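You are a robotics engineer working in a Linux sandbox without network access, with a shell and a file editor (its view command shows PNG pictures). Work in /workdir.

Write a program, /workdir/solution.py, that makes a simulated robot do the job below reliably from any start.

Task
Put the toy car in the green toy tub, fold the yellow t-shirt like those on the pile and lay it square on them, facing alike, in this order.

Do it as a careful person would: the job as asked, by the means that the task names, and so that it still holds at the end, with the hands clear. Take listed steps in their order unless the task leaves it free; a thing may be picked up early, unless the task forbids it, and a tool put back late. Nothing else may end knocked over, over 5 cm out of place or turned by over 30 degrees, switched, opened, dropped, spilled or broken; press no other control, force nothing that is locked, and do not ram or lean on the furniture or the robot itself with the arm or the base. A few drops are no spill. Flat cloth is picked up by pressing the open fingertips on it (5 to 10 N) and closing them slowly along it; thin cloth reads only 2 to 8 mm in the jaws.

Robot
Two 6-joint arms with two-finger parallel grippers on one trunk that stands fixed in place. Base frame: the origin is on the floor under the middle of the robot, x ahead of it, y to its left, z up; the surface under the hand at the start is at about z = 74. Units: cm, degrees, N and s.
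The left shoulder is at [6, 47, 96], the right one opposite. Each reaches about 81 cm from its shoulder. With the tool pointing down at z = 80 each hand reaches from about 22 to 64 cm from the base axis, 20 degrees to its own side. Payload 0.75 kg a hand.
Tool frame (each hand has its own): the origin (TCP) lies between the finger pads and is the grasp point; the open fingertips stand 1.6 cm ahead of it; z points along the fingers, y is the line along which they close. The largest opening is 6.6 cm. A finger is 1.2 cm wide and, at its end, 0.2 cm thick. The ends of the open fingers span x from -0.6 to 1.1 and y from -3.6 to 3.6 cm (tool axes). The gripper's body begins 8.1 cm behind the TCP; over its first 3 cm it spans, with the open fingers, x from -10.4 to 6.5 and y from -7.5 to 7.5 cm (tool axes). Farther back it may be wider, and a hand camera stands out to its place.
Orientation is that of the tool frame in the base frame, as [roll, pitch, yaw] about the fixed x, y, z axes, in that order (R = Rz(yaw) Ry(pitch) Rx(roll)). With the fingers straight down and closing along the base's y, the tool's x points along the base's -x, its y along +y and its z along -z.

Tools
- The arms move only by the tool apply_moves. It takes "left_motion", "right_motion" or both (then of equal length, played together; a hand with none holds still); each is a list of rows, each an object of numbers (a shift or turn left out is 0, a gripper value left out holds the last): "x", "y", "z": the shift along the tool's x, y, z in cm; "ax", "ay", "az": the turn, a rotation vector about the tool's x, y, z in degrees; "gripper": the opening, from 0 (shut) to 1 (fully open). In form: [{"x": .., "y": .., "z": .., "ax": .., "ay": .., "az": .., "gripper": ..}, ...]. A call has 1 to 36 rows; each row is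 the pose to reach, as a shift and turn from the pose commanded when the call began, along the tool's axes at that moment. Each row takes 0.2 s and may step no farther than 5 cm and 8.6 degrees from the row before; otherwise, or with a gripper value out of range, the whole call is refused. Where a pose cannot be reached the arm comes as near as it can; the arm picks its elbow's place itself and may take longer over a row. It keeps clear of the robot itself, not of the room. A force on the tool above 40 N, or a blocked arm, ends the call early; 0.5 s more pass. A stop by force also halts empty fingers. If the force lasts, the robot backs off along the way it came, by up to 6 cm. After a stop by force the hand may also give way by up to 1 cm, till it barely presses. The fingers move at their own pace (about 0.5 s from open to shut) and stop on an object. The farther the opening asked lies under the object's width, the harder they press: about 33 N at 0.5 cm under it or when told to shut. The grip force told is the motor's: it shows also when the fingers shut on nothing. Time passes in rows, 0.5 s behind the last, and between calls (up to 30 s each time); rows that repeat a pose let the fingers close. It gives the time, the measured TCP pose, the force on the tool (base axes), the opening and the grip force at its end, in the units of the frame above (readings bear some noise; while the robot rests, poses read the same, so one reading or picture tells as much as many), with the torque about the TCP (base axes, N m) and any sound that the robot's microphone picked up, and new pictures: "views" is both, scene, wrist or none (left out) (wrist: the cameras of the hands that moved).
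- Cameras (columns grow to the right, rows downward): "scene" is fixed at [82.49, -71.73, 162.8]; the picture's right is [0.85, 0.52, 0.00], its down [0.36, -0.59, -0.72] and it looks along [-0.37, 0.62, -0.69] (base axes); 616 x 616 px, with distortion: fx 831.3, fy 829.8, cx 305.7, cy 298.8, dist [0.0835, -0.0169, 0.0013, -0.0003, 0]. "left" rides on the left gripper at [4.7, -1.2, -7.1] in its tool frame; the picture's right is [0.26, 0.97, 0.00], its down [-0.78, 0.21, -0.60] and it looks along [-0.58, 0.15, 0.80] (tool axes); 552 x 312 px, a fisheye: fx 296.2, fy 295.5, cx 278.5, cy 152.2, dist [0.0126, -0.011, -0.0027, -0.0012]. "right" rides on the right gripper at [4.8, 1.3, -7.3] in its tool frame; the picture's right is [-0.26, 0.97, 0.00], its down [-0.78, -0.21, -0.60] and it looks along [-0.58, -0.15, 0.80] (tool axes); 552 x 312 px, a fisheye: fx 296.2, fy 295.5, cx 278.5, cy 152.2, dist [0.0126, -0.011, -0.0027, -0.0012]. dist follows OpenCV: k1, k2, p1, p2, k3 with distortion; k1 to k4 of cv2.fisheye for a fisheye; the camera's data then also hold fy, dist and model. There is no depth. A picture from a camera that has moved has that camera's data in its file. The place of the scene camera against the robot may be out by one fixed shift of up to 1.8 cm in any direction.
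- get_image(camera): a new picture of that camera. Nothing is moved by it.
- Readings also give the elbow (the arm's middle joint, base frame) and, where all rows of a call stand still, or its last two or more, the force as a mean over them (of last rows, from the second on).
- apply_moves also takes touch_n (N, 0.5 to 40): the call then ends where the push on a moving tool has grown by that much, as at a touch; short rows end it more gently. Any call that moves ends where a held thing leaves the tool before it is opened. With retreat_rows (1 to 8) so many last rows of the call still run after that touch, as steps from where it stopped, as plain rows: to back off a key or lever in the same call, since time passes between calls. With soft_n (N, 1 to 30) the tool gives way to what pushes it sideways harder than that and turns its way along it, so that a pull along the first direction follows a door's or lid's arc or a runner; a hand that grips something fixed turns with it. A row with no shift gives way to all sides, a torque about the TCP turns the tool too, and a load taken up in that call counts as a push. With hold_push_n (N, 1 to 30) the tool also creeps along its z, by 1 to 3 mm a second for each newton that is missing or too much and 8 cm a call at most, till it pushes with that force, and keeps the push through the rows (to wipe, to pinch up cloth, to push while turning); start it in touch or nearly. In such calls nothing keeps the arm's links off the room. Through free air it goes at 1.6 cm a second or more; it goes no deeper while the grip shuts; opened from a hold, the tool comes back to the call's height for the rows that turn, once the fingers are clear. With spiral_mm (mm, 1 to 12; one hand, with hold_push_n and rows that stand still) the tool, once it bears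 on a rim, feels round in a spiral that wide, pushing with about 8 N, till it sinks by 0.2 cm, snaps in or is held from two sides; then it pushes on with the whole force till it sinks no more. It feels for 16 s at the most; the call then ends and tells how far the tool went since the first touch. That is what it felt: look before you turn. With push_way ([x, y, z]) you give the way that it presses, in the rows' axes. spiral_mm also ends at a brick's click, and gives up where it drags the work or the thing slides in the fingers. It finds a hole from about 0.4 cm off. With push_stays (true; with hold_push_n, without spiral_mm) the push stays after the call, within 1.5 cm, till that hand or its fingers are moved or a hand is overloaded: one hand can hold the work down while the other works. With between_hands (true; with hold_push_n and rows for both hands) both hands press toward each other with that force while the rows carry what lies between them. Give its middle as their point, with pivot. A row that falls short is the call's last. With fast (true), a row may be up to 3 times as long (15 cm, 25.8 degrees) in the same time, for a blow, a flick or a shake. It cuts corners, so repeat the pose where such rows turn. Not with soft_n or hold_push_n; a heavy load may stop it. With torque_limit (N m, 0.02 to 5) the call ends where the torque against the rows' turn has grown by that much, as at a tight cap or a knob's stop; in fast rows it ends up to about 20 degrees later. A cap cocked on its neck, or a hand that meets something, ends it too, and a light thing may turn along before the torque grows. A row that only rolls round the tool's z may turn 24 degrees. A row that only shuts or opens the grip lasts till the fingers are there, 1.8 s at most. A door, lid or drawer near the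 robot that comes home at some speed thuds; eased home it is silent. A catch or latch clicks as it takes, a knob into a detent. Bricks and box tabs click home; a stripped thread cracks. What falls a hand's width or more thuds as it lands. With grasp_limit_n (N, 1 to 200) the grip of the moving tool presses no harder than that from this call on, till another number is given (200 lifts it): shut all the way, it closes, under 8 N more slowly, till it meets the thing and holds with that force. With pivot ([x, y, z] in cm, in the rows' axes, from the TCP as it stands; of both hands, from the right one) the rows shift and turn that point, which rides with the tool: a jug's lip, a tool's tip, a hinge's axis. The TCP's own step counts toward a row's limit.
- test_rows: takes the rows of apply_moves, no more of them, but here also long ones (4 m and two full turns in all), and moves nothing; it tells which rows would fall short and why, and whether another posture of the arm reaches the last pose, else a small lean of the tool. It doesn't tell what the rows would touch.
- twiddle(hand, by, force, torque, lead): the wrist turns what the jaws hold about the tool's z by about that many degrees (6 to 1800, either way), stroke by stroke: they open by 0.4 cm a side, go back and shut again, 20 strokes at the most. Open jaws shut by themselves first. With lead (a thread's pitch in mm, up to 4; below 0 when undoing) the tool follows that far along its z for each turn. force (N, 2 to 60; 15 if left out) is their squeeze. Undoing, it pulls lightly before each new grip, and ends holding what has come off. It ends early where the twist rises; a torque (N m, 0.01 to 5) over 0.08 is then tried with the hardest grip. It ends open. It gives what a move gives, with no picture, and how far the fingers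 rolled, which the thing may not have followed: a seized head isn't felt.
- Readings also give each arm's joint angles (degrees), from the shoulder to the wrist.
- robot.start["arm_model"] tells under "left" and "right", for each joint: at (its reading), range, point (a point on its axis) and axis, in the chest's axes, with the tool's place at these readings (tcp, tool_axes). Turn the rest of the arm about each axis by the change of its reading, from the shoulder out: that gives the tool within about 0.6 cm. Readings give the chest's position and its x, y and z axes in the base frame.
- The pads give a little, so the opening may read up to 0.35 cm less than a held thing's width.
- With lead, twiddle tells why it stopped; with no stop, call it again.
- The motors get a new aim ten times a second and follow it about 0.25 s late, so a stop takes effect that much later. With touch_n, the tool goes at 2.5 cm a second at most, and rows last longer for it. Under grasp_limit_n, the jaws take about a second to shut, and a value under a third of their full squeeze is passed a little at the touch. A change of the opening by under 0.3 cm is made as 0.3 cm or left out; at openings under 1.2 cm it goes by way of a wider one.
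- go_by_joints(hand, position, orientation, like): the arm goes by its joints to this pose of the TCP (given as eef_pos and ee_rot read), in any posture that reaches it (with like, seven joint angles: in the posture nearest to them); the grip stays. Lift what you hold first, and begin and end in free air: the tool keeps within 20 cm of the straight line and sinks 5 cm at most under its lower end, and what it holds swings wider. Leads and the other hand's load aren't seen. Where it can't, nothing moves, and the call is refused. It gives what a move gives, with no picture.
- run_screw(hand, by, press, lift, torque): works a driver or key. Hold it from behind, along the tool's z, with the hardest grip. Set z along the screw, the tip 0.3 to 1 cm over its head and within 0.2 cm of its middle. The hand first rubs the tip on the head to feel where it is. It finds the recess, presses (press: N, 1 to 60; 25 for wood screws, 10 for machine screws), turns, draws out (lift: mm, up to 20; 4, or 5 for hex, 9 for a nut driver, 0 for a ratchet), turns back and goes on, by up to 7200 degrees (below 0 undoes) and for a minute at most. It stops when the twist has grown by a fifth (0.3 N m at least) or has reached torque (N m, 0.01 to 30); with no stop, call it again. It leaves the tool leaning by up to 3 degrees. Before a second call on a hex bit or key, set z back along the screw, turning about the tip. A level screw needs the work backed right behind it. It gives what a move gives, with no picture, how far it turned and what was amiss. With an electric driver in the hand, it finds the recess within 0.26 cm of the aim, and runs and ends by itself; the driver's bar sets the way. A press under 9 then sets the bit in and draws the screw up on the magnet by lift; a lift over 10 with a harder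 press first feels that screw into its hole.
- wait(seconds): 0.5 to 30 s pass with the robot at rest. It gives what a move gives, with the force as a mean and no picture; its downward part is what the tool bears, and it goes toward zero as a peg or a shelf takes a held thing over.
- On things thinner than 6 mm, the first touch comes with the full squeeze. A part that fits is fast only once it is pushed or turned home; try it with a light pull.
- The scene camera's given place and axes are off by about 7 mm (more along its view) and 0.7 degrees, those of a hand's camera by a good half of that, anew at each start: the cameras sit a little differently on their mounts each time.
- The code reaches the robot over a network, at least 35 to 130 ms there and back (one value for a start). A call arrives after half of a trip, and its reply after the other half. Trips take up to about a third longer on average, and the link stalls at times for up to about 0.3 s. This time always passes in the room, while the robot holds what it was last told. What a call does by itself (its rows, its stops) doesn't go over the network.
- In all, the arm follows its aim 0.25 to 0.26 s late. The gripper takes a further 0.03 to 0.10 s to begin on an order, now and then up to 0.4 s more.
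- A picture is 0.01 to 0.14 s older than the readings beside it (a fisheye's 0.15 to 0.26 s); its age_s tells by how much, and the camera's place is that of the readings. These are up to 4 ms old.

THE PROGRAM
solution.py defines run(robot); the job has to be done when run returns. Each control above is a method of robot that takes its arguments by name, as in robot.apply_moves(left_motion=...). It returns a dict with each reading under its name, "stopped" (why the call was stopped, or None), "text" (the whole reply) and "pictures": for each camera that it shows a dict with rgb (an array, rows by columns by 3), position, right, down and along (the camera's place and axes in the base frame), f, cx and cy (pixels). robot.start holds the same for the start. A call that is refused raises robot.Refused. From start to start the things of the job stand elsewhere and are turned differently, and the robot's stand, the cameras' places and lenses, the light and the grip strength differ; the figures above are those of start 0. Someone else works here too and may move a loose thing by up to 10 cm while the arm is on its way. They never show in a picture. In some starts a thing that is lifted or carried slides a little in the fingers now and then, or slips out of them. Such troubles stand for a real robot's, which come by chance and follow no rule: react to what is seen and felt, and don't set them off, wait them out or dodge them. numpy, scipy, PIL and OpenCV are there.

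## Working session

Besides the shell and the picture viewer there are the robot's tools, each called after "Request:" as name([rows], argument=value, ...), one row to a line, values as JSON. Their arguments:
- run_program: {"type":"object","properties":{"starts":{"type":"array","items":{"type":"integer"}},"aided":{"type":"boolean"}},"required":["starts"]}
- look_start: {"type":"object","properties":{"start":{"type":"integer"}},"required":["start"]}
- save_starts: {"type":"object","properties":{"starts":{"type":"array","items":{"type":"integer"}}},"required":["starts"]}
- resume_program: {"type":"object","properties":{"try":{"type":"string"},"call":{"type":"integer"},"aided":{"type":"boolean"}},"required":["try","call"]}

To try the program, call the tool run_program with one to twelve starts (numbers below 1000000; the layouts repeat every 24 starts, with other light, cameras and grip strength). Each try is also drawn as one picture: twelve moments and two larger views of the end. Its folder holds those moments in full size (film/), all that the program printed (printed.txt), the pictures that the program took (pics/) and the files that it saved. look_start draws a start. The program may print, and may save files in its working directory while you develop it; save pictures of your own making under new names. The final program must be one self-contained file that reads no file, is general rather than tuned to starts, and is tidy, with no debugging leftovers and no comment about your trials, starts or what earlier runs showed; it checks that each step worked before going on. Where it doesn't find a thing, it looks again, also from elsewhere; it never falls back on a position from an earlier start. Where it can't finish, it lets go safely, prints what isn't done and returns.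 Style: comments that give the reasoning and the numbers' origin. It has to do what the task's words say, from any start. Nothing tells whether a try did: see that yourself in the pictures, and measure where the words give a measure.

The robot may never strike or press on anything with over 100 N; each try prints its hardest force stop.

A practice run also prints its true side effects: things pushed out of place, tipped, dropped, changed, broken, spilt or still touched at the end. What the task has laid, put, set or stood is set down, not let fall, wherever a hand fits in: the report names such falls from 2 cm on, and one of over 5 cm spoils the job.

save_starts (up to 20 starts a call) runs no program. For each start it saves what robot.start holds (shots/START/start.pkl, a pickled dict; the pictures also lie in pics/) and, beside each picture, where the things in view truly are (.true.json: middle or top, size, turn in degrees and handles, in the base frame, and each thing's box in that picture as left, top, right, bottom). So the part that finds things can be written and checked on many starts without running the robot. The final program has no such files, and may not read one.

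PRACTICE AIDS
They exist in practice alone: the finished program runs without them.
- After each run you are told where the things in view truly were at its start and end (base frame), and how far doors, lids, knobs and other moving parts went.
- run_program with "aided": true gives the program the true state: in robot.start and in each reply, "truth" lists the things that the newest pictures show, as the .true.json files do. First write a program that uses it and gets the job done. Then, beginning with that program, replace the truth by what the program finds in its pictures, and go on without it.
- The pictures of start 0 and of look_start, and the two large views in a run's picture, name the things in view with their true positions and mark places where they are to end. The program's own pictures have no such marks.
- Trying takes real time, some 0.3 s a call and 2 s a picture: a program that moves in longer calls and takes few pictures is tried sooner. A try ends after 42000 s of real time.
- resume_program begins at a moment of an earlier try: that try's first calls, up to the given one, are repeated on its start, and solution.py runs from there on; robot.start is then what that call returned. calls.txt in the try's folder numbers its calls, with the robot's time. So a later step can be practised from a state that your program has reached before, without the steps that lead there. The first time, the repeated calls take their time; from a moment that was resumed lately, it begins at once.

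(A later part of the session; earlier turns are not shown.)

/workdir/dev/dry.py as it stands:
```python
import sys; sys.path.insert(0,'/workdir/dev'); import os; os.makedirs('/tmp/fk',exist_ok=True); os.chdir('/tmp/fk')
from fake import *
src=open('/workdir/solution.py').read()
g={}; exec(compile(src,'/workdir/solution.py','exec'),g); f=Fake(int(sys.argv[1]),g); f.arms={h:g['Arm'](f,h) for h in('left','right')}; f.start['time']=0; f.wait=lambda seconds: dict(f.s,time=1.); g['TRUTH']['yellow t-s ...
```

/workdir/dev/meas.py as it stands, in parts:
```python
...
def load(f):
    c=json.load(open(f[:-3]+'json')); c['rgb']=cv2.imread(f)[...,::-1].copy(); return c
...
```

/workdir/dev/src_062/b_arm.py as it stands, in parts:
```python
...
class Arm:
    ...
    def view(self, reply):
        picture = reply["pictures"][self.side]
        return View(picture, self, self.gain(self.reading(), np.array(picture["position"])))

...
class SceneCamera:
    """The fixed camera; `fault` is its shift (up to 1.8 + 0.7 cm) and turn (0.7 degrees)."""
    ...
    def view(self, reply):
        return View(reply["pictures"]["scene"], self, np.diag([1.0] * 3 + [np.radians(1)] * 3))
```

View /workdir/dev/s.jpg

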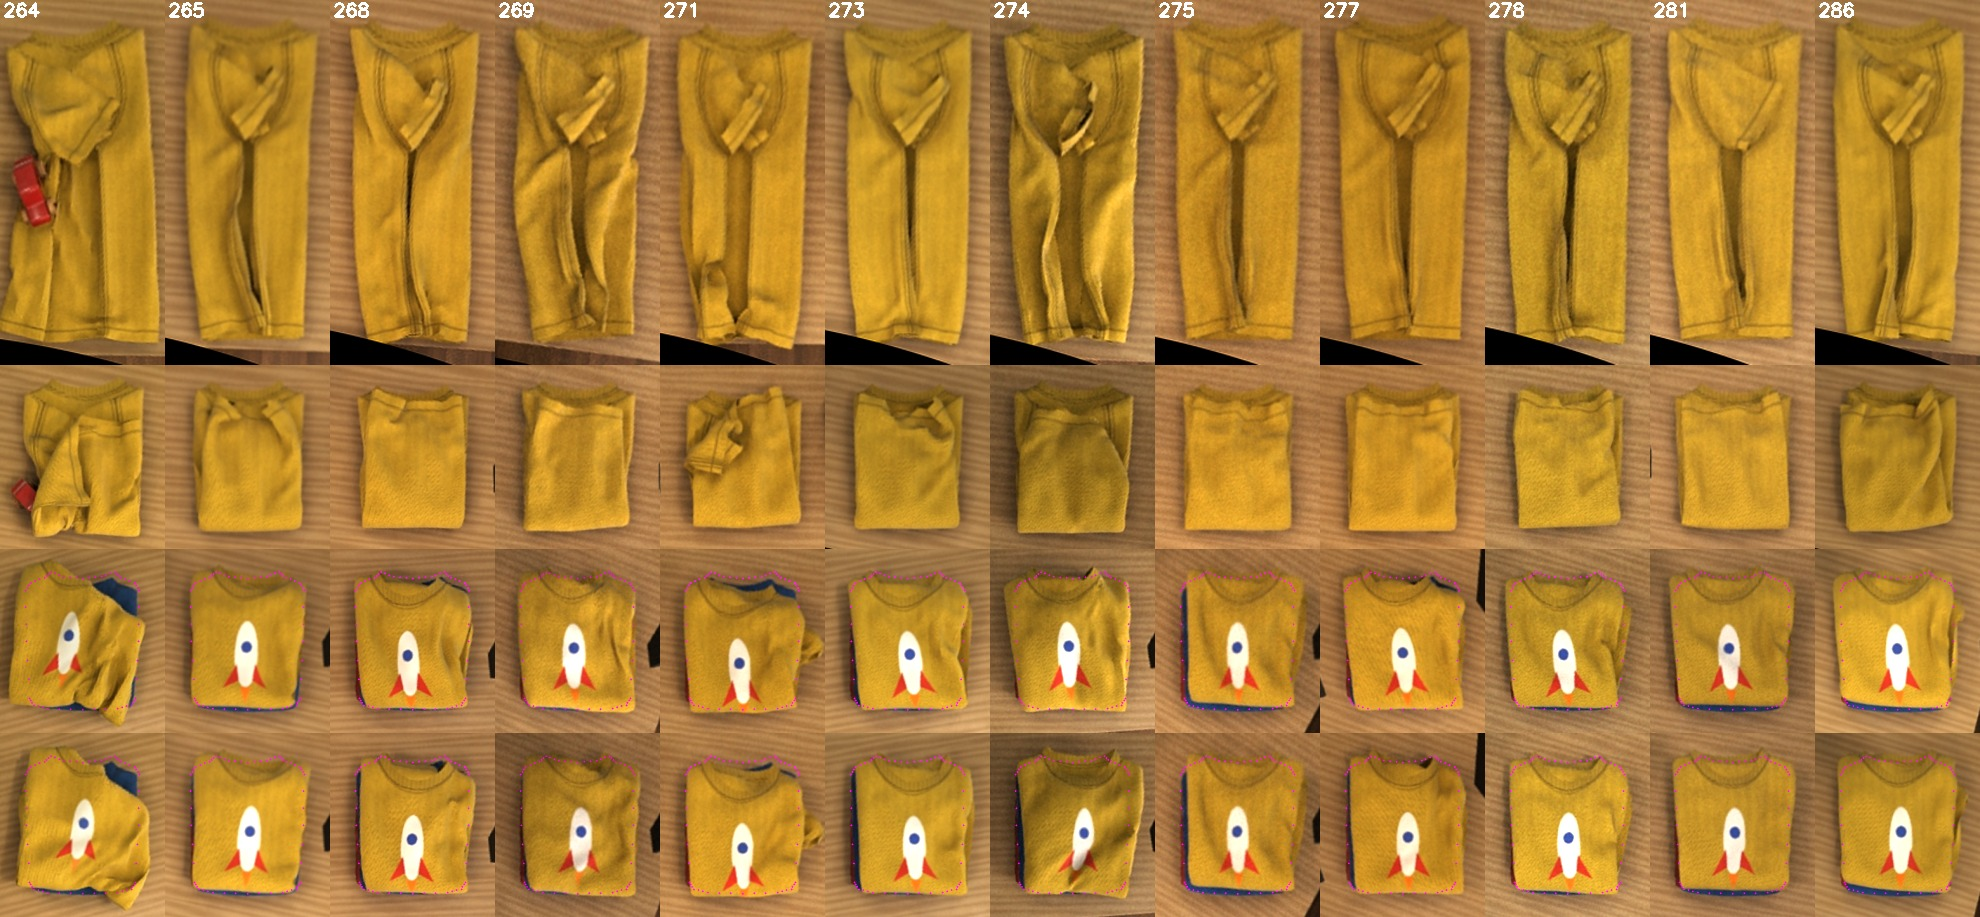

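```bash
cd /workdir && for s in 271 274 264 281; do echo == $s; awk '/^STRIP/{c++} c>=1&&c<=2' runs/067_start$s/log.txt | grep -E "STRIP|set_on|pinch|PINCH|lift" | cut -c1-150 | head -16; done
```

```text
== 271
STRIP [ 32.5  -32.06] 0.06 neck 42.22 width [14.1, 14.8, 15.3, 16.0, 16.6, 16.9, 16.8, 17.0, 17.6, 17.9]
139 set_on<pinch r 267.0 [ 34.5 -32.4  78.3] err [0.2 0.4 0.5] F [2.4, 1.4, 3.3] op 5.4 0.1  
140 set_on<pinch r 268.2 [ 34.5 -32.5  74.6] err [0.3 0.5 0.3] F [0.8, -0.1, 3.9] op 5.4 0.1  
141 set_on<pinch r 271.0 [ 34.3 -33.   74.6] err [ 0.3  0.7 -0.3] F [-1.2, -0.9, 22.5] op 5.43 1.3  
142 pinch<fold_hem r 273.8 [ 34.3 -33.   73.5] err [0.4 0.8 0.9] F [-1.7, 1.2, 11.9] op 0.39 33.0  
143 lift<pinch r 275.0 [ 34.2 -32.9  75.8] err [-0.1  0.4 -0.2] F [4.9, 3.7, -4.9] op 0.36 33.0  
PINCH 0.36 33.0
144 let_go<lift r 276.4 [ 34.2 -32.9  75.8] err [-0.3  0.4 -0.2] F [2.3, 2.6, -6.1] op 3.98 0.1  
145 let_go<lift r 278.0 [ 33.7 -32.6  83.8] err [-0.5 -0.  -0.4] F [-0.5, -1.0, -5.1] op 3.98 0.1  
STRIP [ 31.35 -32.11] -0.13 neck 41.11 width [13.7, 14.8, 15.8, 16.6, 16.8, 16.9, 16.8, 17.4, 17.8, 17.9]
148 set_on<pinch r 285.5 [ 34.  -32.4  78.3] err [0.2 0.5 0.6] F [2.1, -1.0, 3.9] op 6.58 0.0  
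149 set_on<pinch r 286.7 [ 34.1 -32.6  74.6] err [0.2 0.5 0.5] F [2.1, -0.2, 2.7] op 6.58 0.1  
150 set_on<pinch r 289.3 [ 34.  -33.1  74.6] err [ 0.2  0.8 -0.6] F [-3.6, 0.4, 8.1] op 6.61 1.1  
151 pinch<fold_hem r 290.8 [ 34.  -33.1  73.2] err [-0.8  0.8  1.1] F [3.0, 0.4, 1.9] op 0.5 17.9 stopped in row 4 (right hand): the force on the tool
152 pinch<fold_hem r 292.2 [ 33.2 -32.3  74.3] err [-0.  0.  0.] F [3.1, 0.2, 1.8] op 0.45 33.1  
153 lift<pinch r 293.1 [ 33.1 -32.2  75.8] err [-0.3 -0.1 -0.4] F [6.2, 2.5, -6.0] op 0.42 33.1  
== 274
STRIP [ 34.66 -32.84] 1.54 neck 41.94 width [14.5, 15.5, 16.2, 16.4, 16.7, 17.1, 17.2, 17.3, 18.1, 18.5]
114 set_on<pinch r 211.3 [ 36.6 -32.7  77.8] err [0.4 0.6 0.3] F [1.7, 1.6, 3.5] op 5.38 0.0  
115 set_on<pinch r 212.5 [ 36.6 -32.7  74.1] err [0.4 0.6 0.3] F [0.1, 1.1, 5.5] op 5.38 0.0  
116 set_on<pinch r 215.0 [ 36.3 -33.5  74.1] err [0.7 1.3 0.3] F [2.8, 8.5, 11.2] op 5.38 0.1  
117 pinch<fold_hem r 217.0 [ 36.3 -33.5  73.6] err [0.3 0.8 0.7] F [-5.2, 0.3, 10.5] op 0.27 31.1  
118 lift<pinch r 218.2 [ 36.2 -33.4  75.8] err [-0.1  0.3 -0.1] F [1.0, 1.8, -5.7] op 0.25 31.0  
PINCH 0.25 31.0
119 let_go<lift r 219.5 [ 36.2 -33.4  75.8] err [-0.1  0.3 -0. ] F [2.5, 3.3, -6.2] op 3.96 0.0  
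120 let_go<lift r 221.1 [ 35.8 -33.2  83.7] err [-0.3  0.1 -0.2] F [-1.2, 0.6, -5.3] op 3.96 0.0  
STRIP [ 33.73 -33.14] 2.05 neck 41.62 width [14.5, 15.7, 16.3, 16.4, 16.7, 17.3, 17.2, 17.2, 17.8, 18.4]
123 set_on<pinch r 228.9 [ 36.3 -32.9  77.8] err [0.4 0.5 0.7] F [2.3, 0.2, 3.7] op 6.55 0.0  
124 set_on<pinch r 230.0 [ 36.3 -33.   74.1] err [0.4 0.6 0.6] F [1.6, 0.8, 3.7] op 6.55 0.1  
125 set_on<pinch r 232.6 [ 36.  -33.7  74.1] err [0.6 0.8 0.3] F [-1.3, 2.5, 16.9] op 6.59 0.8  
126 pinch<fold_hem r 235.3 [ 36.  -33.7  73.7] err [0.2 0.6 0.7] F [-4.9, 0.0, 11.1] op 0.31 31.2  
127 lift<pinch r 236.5 [ 35.9 -33.6  75.8] err [-0.1  0.3 -0.1] F [3.2, 2.1, -5.9] op 0.31 30.7  
PINCH 0.31 30.7
== 264
STRIP [ 28.92 -25.31] 2.97 neck 41.34 width [19.8, 19.2, 19.0, 19.0, 14.7, 15.1, 16.0, 17.5, 18.8, 18.8]
107 set_on<pinch r 197.1 [ 30.6 -25.6  78.8] err [0.3 0.4 0.4] F [0.5, 0.1, 3.1] op 5.4 0.1  
108 set_on<pinch r 198.3 [ 30.7 -25.7  75.1] err [0.3 0.3 0.2] F [1.7, 1.1, 3.8] op 5.4 0.1  
109 set_on<pinch r 200.9 [ 30.4 -26.   75.1] err [ 0.3  0.3 -0.7] F [0.0, -1.0, 11.2] op 5.4 0.1  
110 pinch<fold_hem r 203.5 [ 30.4 -26.   73.6] err [0.3 0.5 0.7] F [-3.5, -2.6, 8.6] op 0.49 33.1  
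111 lift<pinch r 204.7 [ 30.3 -26.   75.8] err [0.  0.1 0. ] F [4.1, 4.0, -6.0] op 0.48 33.3  
PINCH 0.48 33.3
112 let_go<lift r 206.0 [ 30.3 -26.   75.8] err [-0.1  0.2  0.1] F [4.2, 5.1, -6.5] op 3.98 0.2  
113 let_go<lift r 207.4 [ 29.8 -25.8  83.7] err [-0.3 -0.3 -0.4] F [0.7, -0.7, -5.1] op 3.98 0.1  
STRIP [ 28.17 -24.32] 0.4 neck 41.27 width [21.8, 20.9, 20.0, 19.5, 14.9, 15.1, 16.1, 17.5, 18.6, 18.7]
116 set_on<pinch r 214.9 [ 30.5 -24.7  78.7] err [0.1 0.3 0.6] F [1.5, 0.5, 3.9] op 6.58 0.1  
117 set_on<pinch r 216.1 [ 30.6 -24.8  75.1] err [0.2 0.3 0.6] F [0.6, 0.8, 4.3] op 6.58 0.0  
118 set_on<pinch r 218.7 [ 30.5 -25.   75.1] err [ 0.1  0.3 -0.6] F [1.9, 1.7, 6.2] op 6.58 0.1  
119 pinch<fold_hem r 221.2 [ 30.5 -25.   73.7] err [0.3 0.5 0.6] F [-1.9, -0.1, 15.5] op 0.38 26.9  
120 lift<pinch r 222.4 [ 30.4 -25.   75.8] err [-0.1  0.  -0.3] F [4.0, 3.8, -6.5] op 0.38 26.8  
PINCH 0.38 26.8
== 281
STRIP [ 31.14 -28.8 ] 7.43 neck 42.19 width [15.2, 15.6, 16.3, 16.7, 17.0, 17.3, 17.4, 17.3, 17.5, 17.8]
115 set_on<pinch r 226.8 [ 32.9 -28.6  78.1] err [0.3 0.5 0.3] F [0.6, 1.6, 3.5] op 5.4 0.0  
116 set_on<pinch r 228.0 [ 32.9 -28.6  74.4] err [0.5 0.5 0.3] F [0.7, 0.0, 3.4] op 5.4 0.2  
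117 set_on<pinch r 230.6 [ 32.4 -29.1  74.4] err [ 0.6  0.7 -0.2] F [-2.3, -0.9, 21.1] op 5.43 1.4  
118 pinch<fold_hem r 237.2 [ 32.4 -29.1  73.4] err [0.7 0.7 0.8] F [0.8, 0.7, 10.8] op 0.87 6.4  
119 lift<pinch r 238.4 [ 32.4 -29.1  75.7] err [ 0.2  0.3 -0.1] F [5.1, 4.8, -4.3] op 0.81 5.3  
120 lift<pinch r 239.7 [ 32.4 -29.1  75.7] err [ 0.2  0.3 -0.1] F [3.2, 1.4, -0.2] op 0.66 20.4  
121 lift<pinch r 240.7 [ 32.4 -29.1  75.7] err [ 0.2  0.3 -0.1] F [1.9, 2.4, 0.5] op 0.66 20.3  
PINCH 0.66 20.3
STRIP [ 49.69 -26.85] 8.55 neck 21.57 width [17.4, 17.5, 17.6, 17.7, 18.1, 16.9, nan, nan, nan, nan]
135 set_on<slide r 268.9 [ 55.9 -25.6  79.2] err [0.2 0.5 0.6] F [1.4, 0.8, 3.4] op 6.6 0.0  
136 set_on<slide r 270.2 [ 55.9 -25.6  75.5] err [0.3 0.6 0.6] F [1.5, 1.1, 2.6] op 6.6 0.0  
137 set_on<slide r 272.8 [ 55.6 -26.2  75.5] err [ 0.4  0.7 -0.6] F [-6.2, -0.7, 8.5] op 6.6 0.1  
144 set_on<scoop r 285.8 [ 48.6 -32.2  81.4] err [ 0.1 -0.   0.1] F [-8.2, -6.8, 3.5] op 6.6 0.0  
145 set_on<scoop r 287.0 [ 48.7 -32.2  77.7] err [ 0.2 -0.   0.2] F [-7.2, -6.6, 4.5] op 6.6 0.1  
146 set_on<scoop r 289.6 [ 48.5 -32.2  77.7] err [ 0.3 -0.  -0.3] F [-7.0, -5.6, 7.0] op 6.54 0.0  
```

```bash
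cd /workdir && cat > dev/seq.py <<'E'
import cv2,glob,numpy as np,sys
rows=[]
for r in sys.argv[1:]:
    d=glob.glob(f'/workdir/runs/*_start{r}')[-1] if '_' not in r else '/workdir/runs/'+r
    d=sorted(glob.glob(f'/workdir/runs/*_start{r}'))[-1] if '_' not in r else d
    fs=sorted(glob.glob(d+'/top_*_side*.png'))[1:]+sorted(glob.glob(d+'/top_*_strip.png'))[:1]
    ims=[cv2.imread(f)[25:335,60:290] for f in fs][:8]
    c=np.hstack(ims+[ims[0]*0]*(8-len(ims))).astype(float); c=np.clip((c/np.percentile(np.hstack(ims)[...,2],95))**1.5*225,0,255).astype(np.uint8)
    cv2.putText(c,r,(3,16),0,.6,(255,255,255),2); rows.append(c)
im=np.vstack(rows); im=im[:,:np.where(im.any((0,2)))[0].max()+1]
cv2.imwrite('/workdir/dev/s.jpg',im,[1,92])
E
python3 dev/seq.py 271 274 269 147; for s in 067_start271 067_start274 067_start269 058_start147; do echo == $s; grep -E "turn_corner|ALONG|DRAG" runs/$s/log.txt | cut -c1-140; done
```

```text
== 067_start271
86 pinch<turn_corner r 154.4 [ 40.4 -33.7  73.5] err [0.3 0.6 0.8] F [-2.8, -1.2, 10.3] op 0.34 29.7  
88 lead<turn_corner r 158.6 [ 37.9 -25.1  76. ] err [ 0.3 -0.1  0.3] F [-6.7, -9.6, 4.3] op 0.31 29.0  
89 let_go<turn_corner r 160.0 [ 37.9 -25.1  76. ] err [0.3 0.  0.2] F [-5.6, -8.0, 3.4] op 3.02 0.0  
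90 let_go<turn_corner r 161.4 [ 37.9 -21.7  81.8] err [ 0.1 -0.  -1. ] F [3.8, 3.6, -5.7] op 3.02 0.0  
ALONG 0.8 58.86
DRAG needed 11.06 room 14.38
DRAG needed -1.79 room 2.8
118 pinch<turn_corner r 222.0 [ 38.  -20.   73.6] err [0.5 0.5 0.8] F [0.6, -0.3, 9.7] op 0.53 6.4  
120 lead<turn_corner r 226.7 [ 40.6 -29.5  77.4] err [-0.2  0.5  0.2] F [-5.1, 0.4, 4.6] op 0.31 33.1  
121 let_go<turn_corner r 228.1 [ 40.6 -29.5  77.4] err [-0.2  0.5  0.2] F [-5.4, 0.6, 4.7] op 3.02 0.0  
122 let_go<turn_corner r 229.7 [ 40.8 -32.7  83.6] err [-0.1  0.5 -0.5] F [7.3, -0.2, -7.6] op 3.02 0.1  
ALONG 0.8 67.1
== 067_start274
59 pinch<turn_corner r 94.2 [ 43.3 -41.1  73.5] err [0.7 0.7 0.8] F [1.8, 0.9, 8.5] op 0.34 31.4  
61 lead<turn_corner r 98.5 [ 40.5 -31.6  75.2] err [ 0.2 -0.1  0.4] F [-5.7, -7.5, 3.7] op 0.32 31.3  
62 let_go<turn_corner r 99.9 [ 40.5 -31.6  75.2] err [0.2 0.  0.4] F [-3.8, -4.8, 3.6] op 3.02 0.1  
63 let_go<turn_corner r 101.4 [ 40.4 -28.2  81.1] err [ 0.  -0.1 -0.6] F [1.7, 3.4, -4.6] op 3.02 0.1  
ALONG 0.8 61.19
DRAG needed 5.21 room 14.69
DRAG needed 0.42 room 10.56
93 pinch<turn_corner r 166.9 [ 38.6 -20.6  73.5] err [0.8 0.3 0.8] F [-1.0, -2.6, 8.8] op 0.56 4.1  
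95 lead<turn_corner r 171.7 [ 39.7 -30.6  75.6] err [-0.1  0.6  0.2] F [-5.0, 0.3, 2.4] op 0.32 30.7  
96 let_go<turn_corner r 173.0 [ 39.7 -30.6  75.6] err [-0.   0.6  0.1] F [-5.4, 0.1, 2.7] op 3.02 0.0  
97 let_go<turn_corner r 174.6 [ 40.2 -33.9  81.8] err [ 0.1  0.5 -0.5] F [6.4, -0.5, -7.1] op 3.02 0.1  
ALONG 0.8 67.88
== 067_start269
61 pinch<turn_corner r 107.0 [ 41.6 -34.8  73.3] err [0.2 0.7 0.8] F [-0.3, 0.6, 8.1] op 0.34 23.1  
63 lead<turn_corner r 111.3 [ 40.  -25.2  76.6] err [ 0.1 -0.   0.3] F [-5.7, -8.3, 4.1] op 0.32 22.8  
64 let_go<turn_corner r 112.7 [ 40.  -25.2  76.6] err [-0.   0.   0.2] F [-5.0, -8.0, 4.9] op 3.02 0.2  
65 let_go<turn_corner r 114.4 [ 39.5 -21.9  82.7] err [-0.2 -0.1 -0.7] F [5.6, 8.8, -6.0] op 3.02 0.0  
ALONG 0.8 60.2
DRAG needed 8.64 room 17.49
DRAG needed -3.57 room 8.91
93 pinch<turn_corner r 180.2 [ 35.1 -20.6  73.4] err [0.3 0.4 0.8] F [-2.4, -1.8, 10.6] op 0.43 3.8  
97 lead<turn_corner r 187.1 [ 36.  -29.5  75.9] err [-0.3  0.5  0.3] F [-5.7, 1.9, 4.3] op 0.34 22.8  
98 let_go<turn_corner r 188.5 [ 36.  -29.5  75.9] err [-0.3  0.5  0.2] F [-4.7, 0.6, 3.1] op 3.04 0.0  
99 let_go<turn_corner r 189.9 [ 36.9 -32.8  81.8] err [-0.2  0.5 -0.5] F [5.9, -0.4, -5.9] op 3.04 0.1  
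ALONG 0.8 64.99
== 058_start147
44 pinch<turn_corner r 84.3 [ 31.2 -38.7  73.5] err [0.9 0.1 0.8] F [3.3, 1.3, 11.1] op 0.34 20.5  
46 lead<turn_corner r 88.6 [ 29.  -29.7  75.4] err [ 0.3 -0.6  0.5] F [-2.0, -6.8, 3.9] op 0.34 20.3  
47 let_go<turn_corner r 90.2 [ 29.  -29.7  75.4] err [ 0.3 -0.6  0.5] F [-2.3, -5.4, 3.8] op 3.04 0.1  
48 let_go<turn_corner r 91.9 [ 28.6 -26.4  81.4] err [ 0.3 -0.6 -0.3] F [2.3, 3.9, -5.0] op 3.04 0.0  
ALONG 0.8 49.59
DRAG needed -6.2 room 17.08
68 pinch<turn_corner r 135.9 [ 27.1 -12.6  73.4] err [ 0.7 -0.4  0.8] F [-0.2, -0.6, 9.2] op 0.8 3.5  
70 lead<turn_corner r 140.8 [ 26.4 -23.7  75.1] err [ 0.3 -0.2  0.6] F [0.2, 1.3, 3.4] op 0.34 21.2  
71 let_go<turn_corner r 142.2 [ 26.4 -23.7  75.1] err [ 0.2 -0.2  0.5] F [-1.4, 1.2, 3.6] op 3.04 0.0  
72 let_go<turn_corner r 143.7 [ 27.3 -27.   80.9] err [ 0.3 -0.1  0.1] F [3.8, 2.0, -6.7] op 3.04 0.1  
ALONG 0.8 61.31Traceback (most recent call last):
  File "/workdir/dev/seq.py", line 8, in <module>
    c=np.hstack(ims+[ims[0]*0]*(8-len(ims))).astype(float); c=np.clip((c/np.percentile(np.hstack(ims)[...,2],95))**1.5*225,0,255).astype(np.uint8)
      ~~~~~~~~~^^^^^^^^^^^^^^^^^^^^^^^^^^^^^
    return _nx.concatenate(arrs, 1, dtype=dtype, casting=casting)
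           ~~~~~~~~~~~~~~~^^^^^^^^^^^^^^^^^^^^^^^^^^^^^^^^^^^^^^^
ValueError: all the input array dimensions except for the concatenation axis must match exactly, but along dimension 0, the array at index 0 has size 310 and the array at index 5 has size 275
```

View /workdir/dev/s.jpg

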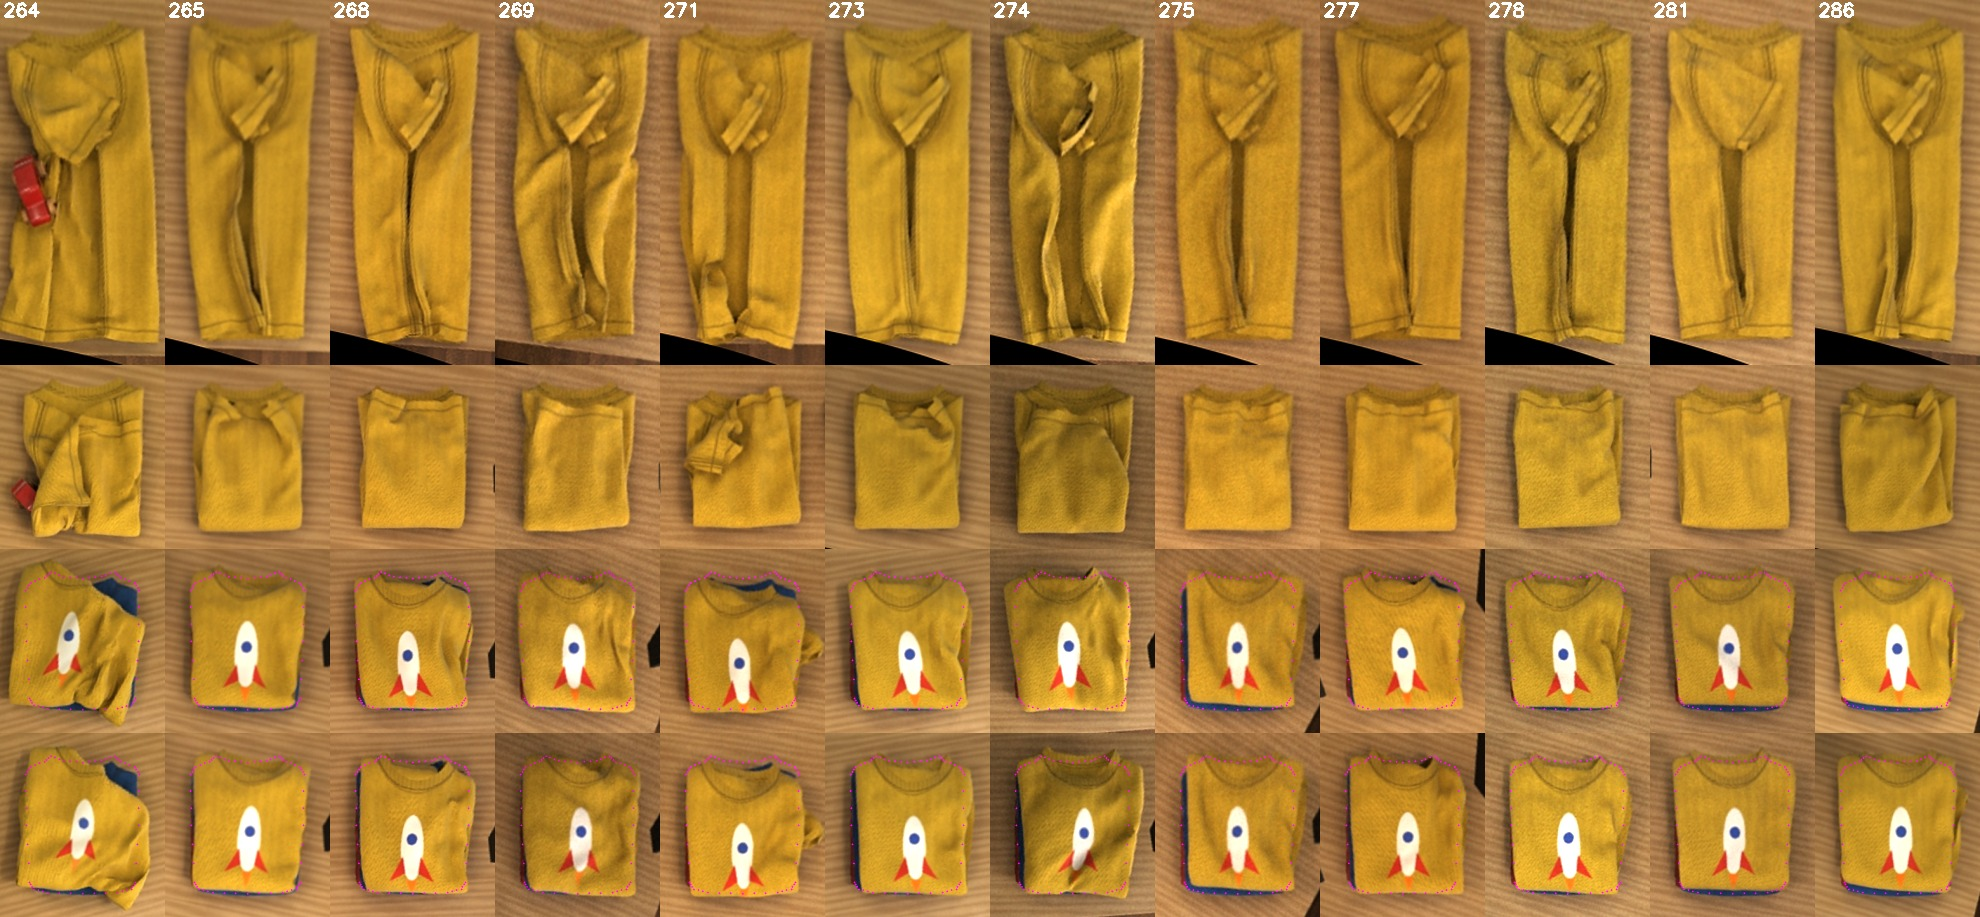

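```bash
cd /workdir && sed -i "s#top_\*_side\*.png#top_*_side*1.png#" dev/seq.py && python3 dev/seq.py 271 274 269 147 && echo ok
```

```text
ok
```

View /workdir/dev/s.jpg

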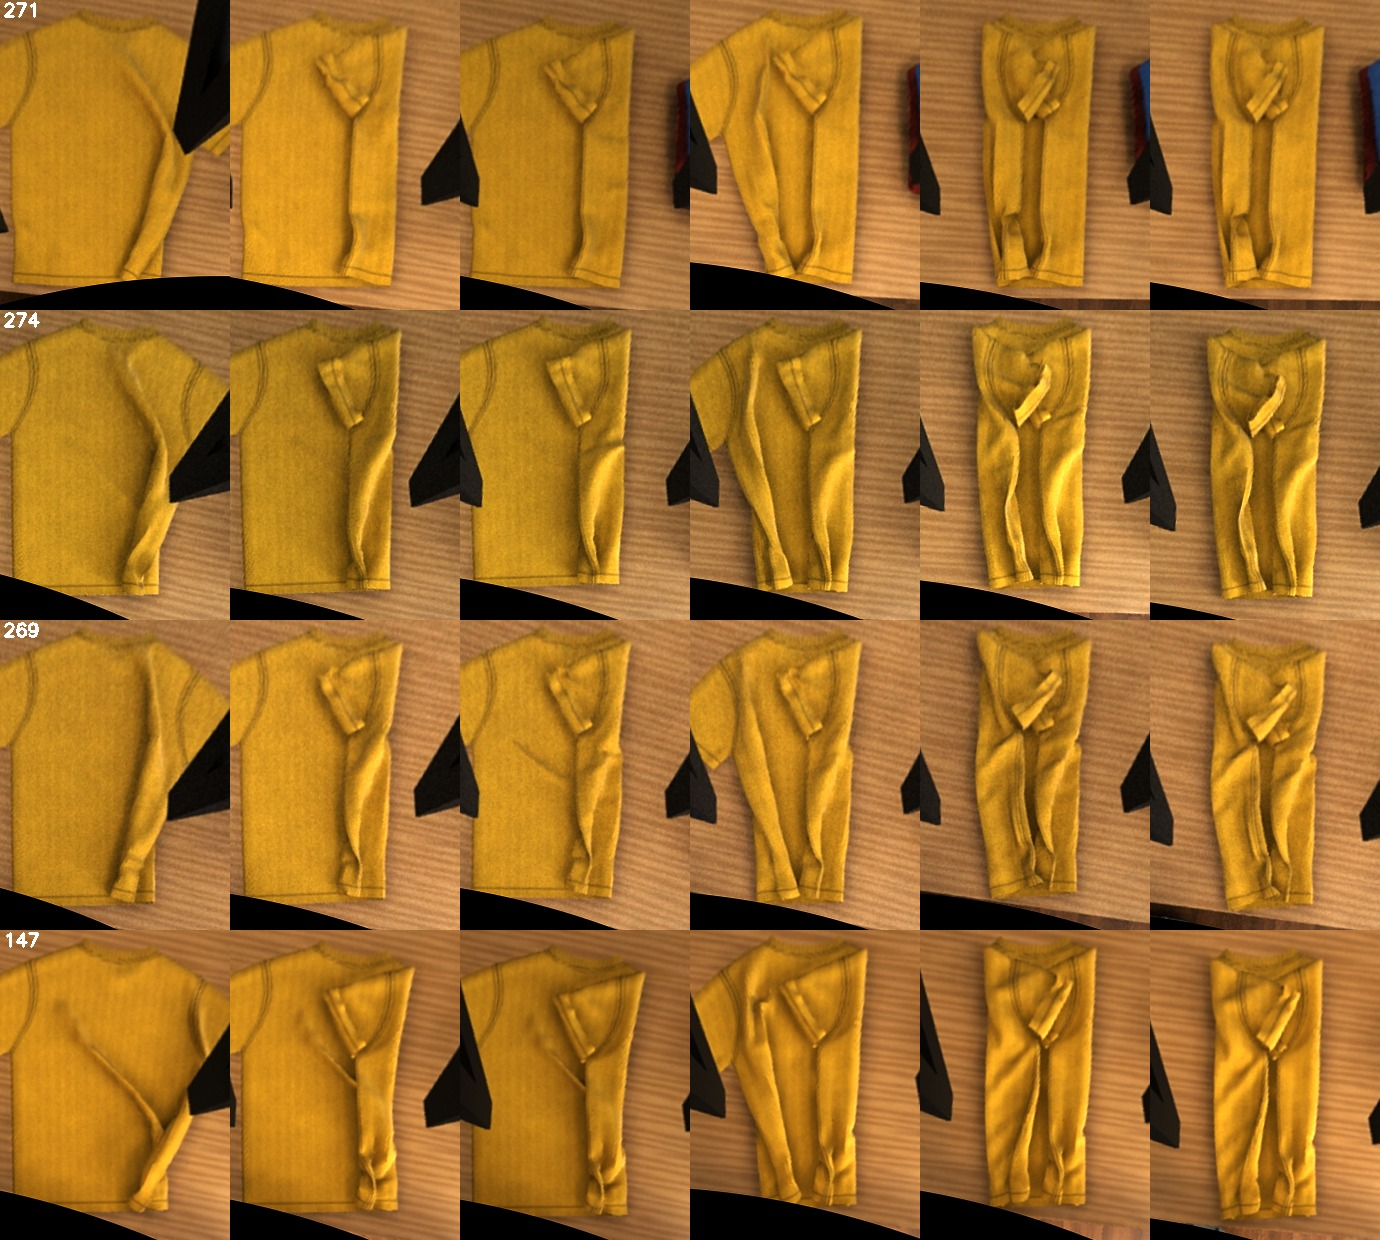

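```bash
cd /workdir; cat dev/xr.py; cat dev/x/h4.py; sed -n 118,123p runs/067_start274/calls.txt; sed -n '/STAGED/,/^PILE/p' runs/067_start277/log.txt | grep -E "pick_up<run|toy car'|TRUTH toy car|deliver<run|withdraw" | cut -c1-130 | head -30
```

```text
"""xr.py run start call exp V : builds an experiment for resume_program, state taken from that try's log"""
import sys,glob,pickle,base64,re,os
run,start,call,exp,V=sys.argv[1:6]; call=int(call)
first=pickle.load(open(f'/workdir/shots/{int(start)%24}/start.pkl','rb'))
first={k:v for k,v in first.items() if k!='pictures'}|{'pictures':{c:{'position':list(map(float,p['position']))} for c,p in first['pictures'].items()}}
log=open(f'/workdir/runs/{run}_start{start}/log.txt').read()
fault=[float(x) for x in re.search(r'CALIB \[[^\]]*\] \[([^\]]*)\]',log).group(1).split()]
st=dict(first=first,fault=dict(right=fault,left=[0]*15),size=None)
for l in log.split('\n'):
    m=re.match(r'(\d+) \w+<',l)
    if m and int(m[1])>call: break
    n=[float(x) for x in re.findall(r'-?\d+\.?\d*',l)]
    if l.startswith('PILE'): st['pile']=n[:3]
    if l.startswith(('TRACK','STRIP','PACKET')): st['shirt']=n[:3]
    if l.startswith('PACKET'): st['size']=n[3:5]
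print(st['pile'],st['shirt'],st['size'])
src=''.join(open(f).read() for f in sorted(glob.glob('/workdir/dev/src/*.py')))+'\nV = '+V+'\nSIZE = %r\nSTATE = %r\n'%(st['size'],base64.b64encode(pickle.dumps(st,2)))+open('/workdir/dev/x/base.py').read()+open('/workdir/dev/x/'+exp+'.py').read()
compile(src,'s','exec'); open('/workdir/solution.py','w').write(src)
os.system(f'python3 /workdir/dev/dry.py {int(start)%24}')

def run(robot):
    restore(robot); arm = right; neck, strip = job.measure_strip(), job.shirt; bite = P['ha']
    crowded = P.get('x0', 26) - strip.origin[0]
    if crowded > 0:
        job.slide(strip.moved(crowded + .5, 0), (30, 0, TABLE + 1), 0); neck, strip = job.measure_strip(), job.shirt
    if P.get('ht'): start = job.scoop(Frame(strip.origin, strip.yaw + 90), bite, 3, P['ht'])
    else: start = job.pinch(strip.at(bite, 0), strip.yaw + 90, P.get('hw', JAWS), 7, -5)
    if start is None: return
    a, goal = strip.local(start)[0], neck - P['hd'] - bite; log('AT', a)
    span, high, way = goal + P['ho'] - a, P['hh'], []; r0 = -P.get('ht', 0)
    for t in np.linspace(0, 1, 17)[1:]:
        height = 0.3 + (P['hz'] - 0.3) * t + min(high * min(1, P['hs'] * np.sin(np.pi * t)), P['hu'] * t * span)
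        way.append(arm.stance(strip.at(a + span * t, 0, TABLE + max(height, 2.5 * bool(r0))), strip.yaw + 90, r0 + (P['hr'] - r0) * min(1, P.get('hq', 5) * t), most=90))
    way.append(arm.stance(strip.at(goal, 0, TABLE + 3), strip.yaw + 90, P['hr'], most=90))
    log('ROLLS', [round(np.degrees(np.arcsin(-w[1][:, 2] @ strip.ahead))) for w in way])
    if P.get('see'):
        dev_watch(strip); dev_hem(strip)
        for k0, k1 in ((0, 3), (3, 6), (6, 9), (9, 12), (12, 14), (14, 17)): job.lead(way[k0:k1], step=1.5); dev_hem(strip)
    else: job.lead(way, step=P.get('hv', 1.5))
    if P.get('sweep'):
        z = P.get('szz', 3); so = P.get('so', 3.0)
        arm.move(arm.stance(strip.at(goal + so / 2 - .3, 0, TABLE + z), strip.yaw + 90, P['hr'], most=90), opening=so, step=.6, rest=1)
        arm.move(*[arm.stance(strip.at(goal + d, 0, TABLE + h), strip.yaw + 90, P['hr'], most=90) for d, h in ((P['sweep'], z), (P['sweep'] + 1, 8))], step=1.2)
    else: job.let_go()
    if P.get('see'): dev_hem(strip); left.park()
    job.shirt = strip.moved(30, 0); job.measure_packet(TABLE + 1)
118 218.2 s apply_moves
119 219.5 s apply_moves
120 221.1 s apply_moves
121 224.8 s apply_moves
122 224.9 s get_image
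123 228.9 s apply_moves
  TRUTH toy car {'centre': [42.5, 9.1, 76.2], 'size': [8.8, 4.3, 4.3], 'yaw': 80.0, 'tilt': 180}
38 pick_up<run l 66.2 [42.6  9.8 74.2] err [ 0.  -0.6  0.9] F [-4.4, 3.3, 3.8] op 3.69 32.5  
39 pick_up<run l 67.9 [42.6  9.8 74.2] err [-0.  -0.6  0.8] F [-4.1, 4.7, -0.1] op 6.6 0.0  
40 withdraw<pick_up l 69.5 [42.7  9.7 84.8] err [-0.5 -0.1 -0.9] F [-0.6, 1.0, -5.3] op 6.6 0.0  
  TRUTH toy car {'centre': [42.0, 9.0, 76.2], 'size': [8.8, 4.3, 4.3], 'yaw': 79.0, 'tilt': 180}
50 pick_up<run l 92.1 [42.5 10.2 74.3] err [-0.1 -0.6  0.7] F [1.8, -2.9, 3.2] op 3.72 32.8  
51 withdraw<pick_up l 93.7 [42.6 10.1 84.8] err [-0.7  0.  -1.2] F [0.5, -1.3, -6.8] op 3.66 33.0  
54 withdraw<deliver l 96.0 [49.7 12.1 84.8] err [-0.4  0.2 -1. ] F [-4.3, 3.7, -5.0] op 3.63 33.2  
58 deliver<run l 103.7 [42.7  9.9 74.2] err [-0.  -0.6  1. ] F [-3.9, 4.5, 1.2] op 4.34 0.1  
59 withdraw<deliver l 105.3 [42.8  9.9 84.8] err [-0.5  0.  -1. ] F [0.1, -0.7, -4.6] op 4.34 0.0  
  TRUTH toy car {'centre': [41.5, 9.0, 76.2], 'size': [8.8, 4.3, 4.3], 'yaw': 78.0, 'tilt': 180}
69 pick_up<run l 127.5 [41.6  9.2 74.3] err [ 0.1 -0.5  0.8] F [-3.7, 4.8, 3.7] op 4.4 33.0  
70 pick_up<run l 129.3 [41.6  9.2 74.3] err [ 0.2 -0.5  0.8] F [4.8, -6.0, 0.4] op 6.6 0.2  
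71 withdraw<pick_up l 131.1 [41.7  9.2 84.8] err [-0.5  0.1 -1. ] F [-0.9, -0.6, -5.2] op 6.6 0.0  
  TRUTH toy car {'centre': [41.4, 9.2, 76.2], 'size': [8.8, 4.3, 4.3], 'yaw': 79.0, 'tilt': 180}
81 pick_up<run l 154.0 [41.8  9.9 74.4] err [-0.  -0.6  0.6] F [-2.4, 1.0, 3.9] op 3.69 32.8  
82 withdraw<pick_up l 155.6 [41.9  9.8 84.8] err [-0.7  0.1 -1.3] F [-0.9, -0.9, -6.6] op 3.63 32.7  
85 withdraw<deliver l 157.8 [49.3 12.3 84.8] err [-0.3  0.3 -1.1] F [-4.8, 4.3, -4.3] op 3.6 33.0  
89 deliver<run l 165.8 [41.9  9.6 74.4] err [ 0.1 -0.5  0.9] F [-4.6, 5.0, 1.1] op 4.31 0.0  
90 withdraw<deliver l 167.3 [42.   9.6 84.8] err [-0.6  0.  -1.1] F [-0.7, 0.5, -5.2] op 4.31 0.0  
  TRUTH toy car {'centre': [40.8, 9.0, 76.2], 'size': [8.8, 4.3, 4.3], 'yaw': 78.0, 'tilt': 180}
100 pick_up<run l 189.7 [41.3 10.5 74.6] err [-0.  -0.6  0.5] F [0.0, -0.7, 3.9] op 3.72 32.8  
101 withdraw<pick_up l 191.2 [41.4 10.4 84.8] err [-0.6  0.1 -1.4] F [-0.3, -0.8, -6.0] op 3.66 32.8  
104 withdraw<deliver l 193.5 [48.8 12.4 84.8] err [-0.5  0.2 -1.6] F [-0.5, 1.8, -5.9] op 3.66 33.3  
108 deliver<run l 201.3 [41.4 10.2 74.5] err [-0.  -0.6  0.8] F [-4.0, 4.0, 0.0] op 4.34 0.0  
109 withdraw<deliver l 202.9 [41.5 10.2 84.8] err [-0.6  0.  -1.1] F [-0.2, 0.0, -4.8] op 4.34 0.2  
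  TRUTH toy car {'centre': [40.2, 9.2, 76.2], 'size': [8.8, 4.3, 4.3], 'yaw': 76.0, 'tilt': 180}
119 pick_up<run l 225.2 [40.4  9.  74.4] err [-0.  -0.6  0.7] F [2.3, -3.8, 3.4] op 4.43 33.3  
120 pick_up<run l 227.0 [40.4  9.  74.4] err [-0.1 -0.5  0.7] F [-4.2, 3.8, 0.5] op 6.6 0.2  
121 withdraw<pick_up l 228.6 [40.5  9.  84.8] err [-0.6  0.  -1. ] F [0.0, -1.3, -5.7] op 6.6 0.2  
```

```bash
cd /workdir && grep -E "share outside green|TRUTH green" runs/067_start277/log.txt | cut -c1-110 | head -14; sed -n '/STAGED/,/^PILE/p' runs/067_start264/log.txt | cut -c1-100 | head -8; grep -h "share outside green" runs/05[89]*/log.txt | sort | uniq -c; cat dev/x/base.py; python3 - <<'E'
import cv2,glob
f=sorted(glob.glob('/workdir/runs/067_start264/top_*side-1.png'))[0]; cv2.imwrite('/workdir/dev/s.jpg',cv2.imread(f))
E
```

```text
  TRUTH green toy tub {'centre': [50.4, 11.7, 76.2], 'size': [15.0, 10.0, 4.5], 'yaw': -100.0, 'tilt': 0}
  TRUTH green toy tub {'centre': [49.9, 11.8, 76.2], 'size': [15.0, 10.0, 4.5], 'yaw': -101.0, 'tilt': 0}
share outside green 0.65
  TRUTH green toy tub {'centre': [49.5, 11.7, 76.2], 'size': [15.0, 10.0, 4.5], 'yaw': -102.0, 'tilt': 0}
  TRUTH green toy tub {'centre': [49.3, 12.0, 76.2], 'size': [15.0, 10.0, 4.5], 'yaw': -101.0, 'tilt': 0}
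share outside green 0.67
  TRUTH green toy tub {'centre': [48.8, 12.0, 76.2], 'size': [15.0, 10.0, 4.5], 'yaw': -102.0, 'tilt': 0}
share outside green 0.7
  TRUTH green toy tub {'centre': [48.3, 12.0, 76.2], 'size': [15.0, 10.0, 4.5], 'yaw': -104.0, 'tilt': 0}
  TRUTH green toy tub {'centre': [48.4, 11.9, 76.2], 'size': [15.0, 10.0, 4.5], 'yaw': -103.0, 'tilt': 0}
share outside green 0.72
  TRUTH green toy tub {'centre': [47.9, 12.0, 76.2], 'size': [15.0, 10.0, 4.5], 'yaw': -105.0, 'tilt': 0}
share outside green 0.74
STAGED
28 look<locate l 49.5 [48.  17.9 95.2] err [-0.1  0.1  0.2] F [-12.0, 9.5, -3.6] op 6.6 0.0  
TUB [56.54 14.68] 63.43
  TRUTH green toy tub {'centre': [56.8, 14.3, 76.2], 'size': [15.0, 10.0, 4.5], 'yaw': -116.0, 'tilt
30 look<locate l 52.1 [29.8  6.3 88.1] err [-0.2 -0.2  0.4] F [-9.6, 15.1, -1.6] op 6.6 0.1  
32 look<locate l 54.0 [34.2 14.1 88.3] err [-0.  -0.3 -0.8] F [11.0, -13.2, -1.4] op 6.6 0.2  
34 look<locate l 56.4 [49.7 16.9 86.6] err [-0.3  0.1 -0.8] F [5.4, -4.8, -1.9] op 6.6 0.0  
36 look<locate l 58.7 [34.4 33.5 88.4] err [-0.  -0.6  0.2] F [8.8, -3.9, -2.6] op 6.6 0.0  
     12 share outside green 0.0

# ---------------------------------------------------------------- experiment harness (dev only)
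import base64, os
class Proxy:
    def __init__(s, robot, first): s._r, s.start = robot, first
    def __getattr__(s, k): return getattr(s._r, k)
def restore(robot):
    global left, right, scene, job
    take(robot.start); st = pickle.loads(base64.b64decode(STATE)); px = Proxy(robot, st['first'])
    left, right, scene = Arm(px, 'left'), Arm(px, 'right'), SceneCamera(px)
    r = robot.wait(seconds=.5)
    for arm in (left, right): arm.reply = r; arm.aim = arm.reading(); arm.fault = np.array(st['fault'][arm.side], float); arm.grip = min(1, r[arm.side + '_opening'] / 6.5)
    job = ShirtJob(right, scene, Frame(st['shirt'][:2], st['shirt'][2]), []); job.pile = Frame(st['pile'][:2], st['pile'][2]); right.obstacles[PILE] = job.pile
    CAMS.append(scene); ARMS.append(left); RIGHT.append(right); P.update(dev_params(lambda a, b: (a + b) / 2, lambda *v: v[0])); P.update(V); log('VARIANT', V)
    log('RESUME', robot.start.get('time'), r['time']); return r['time'] - .5
def snap(name, point, radius=17, cams=('scene', 'left')):
    for cam in cams:
        v = {'scene': scene, 'left': left, 'right': right}[cam].picture(); pos, ax = v.camera()
        f = unit(point - pos); rt = unit(np.cross(f, UP)); dn = np.cross(f, rt); u, w = np.meshgrid(*[np.linspace(-radius, radius, 300)] * 2)
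        cv2.imwrite('top_%03d_%s.png' % (len(LOG), name), cv2.remap(v.rgb, v.pixels(point + u[..., None] * rt + w[..., None] * dn), None, cv2.INTER_CUBIC)[..., ::-1])
def observer(point, where):
    f = unit(point - where); sight = unit(-left.lens); off = np.degrees(np.arctan2(-sight[0], sight[2]))
    left.travel((np.array(where, float), tool(azimuth(f), np.degrees(np.arccos(-f[2])) - off)), opening=JAWS)
def top(name, frame, z, box=(-6, 30, -18, 18), marks=()):
    v = right.look(frame.at((box[0] + box[1]) / 2, 0, z), frame.yaw, 40 if box[1] < 40 else 50, 5 if box[1] < 40 else 12); dev_top(name, v, frame, box, z, .12, marks)
    t = TRUTH.get('yellow t-shirt'); log('TOP', name, 'top_z', t['top_z'], 'centre', frame.local(t['centre']), t['centre'][2], 'neck', frame.local(t['neck']), t['neck'][2], 'own', np.c_[frame.local(t['own_corners']), np.array(t['own_corners'])[:, 2]].round(1).tolist(), 'corners', frame.local(t['corners']).round(1).tolist()); return v
```

```bash
cd /workdir && ls runs/067_start277/pics | grep -E "scene.png" | head -8; mkdir -p keep/t277 && cp runs/067_start277/pics/0[0-9][0-9]_scene.* keep/t277/; grep -h "share outside green" runs/067_*/log.txt runs/065_*/log.txt | sort | uniq -c; grep -m2 -A1 "TRUTH toy car" runs/067_start264/log.txt | cut -c1-150; python3 - <<'E'
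import sys; sys.path.insert(0,'/workdir/dev'); from meas import *
sc=S.SceneCamera(R); fs=sorted(glob.glob('/workdir/keep/t277/*_scene.png')); print(fs)
T=[]
for f in fs[3:5]:
    c=load(f); v=sc.view({'pictures':{'scene':c}})
    T.append(np.vstack([c['rgb'][100:400,250:616,::-1],np.dstack([v.hidden*120,v.masks['green']*255,v.masks['red']*255]).astype(np.uint8)[100:400,250:616]]))
f=sorted(glob.glob('/workdir/runs/067_start264/top_*side-1.png'))[0]; T.append(cv2.resize(cv2.imread(f),(600,600)))
cv2.imwrite('/workdir/dev/s.jpg',np.hstack(T)); print('ok')
E
```

```text
000_scene.png
017_scene.png
033_scene.png
050_scene.png
065_scene.png
073_scene.png
088_scene.png
103_scene.png
     13 share outside green 0.0
      1 share outside green 0.65
      1 share outside green 0.67
      1 share outside green 0.7
      1 share outside green 0.72
      1 share outside green 0.74
['/workdir/keep/t277/000_scene.png', '/workdir/keep/t277/017_scene.png', '/workdir/keep/t277/033_scene.png', '/workdir/keep/t277/050_scene.png', '/workdir/keep/t277/065_scene.png', '/workdir/keep/t277/073_scene.png', '/workdir/keep/t277/088_scene.png']
ok
```

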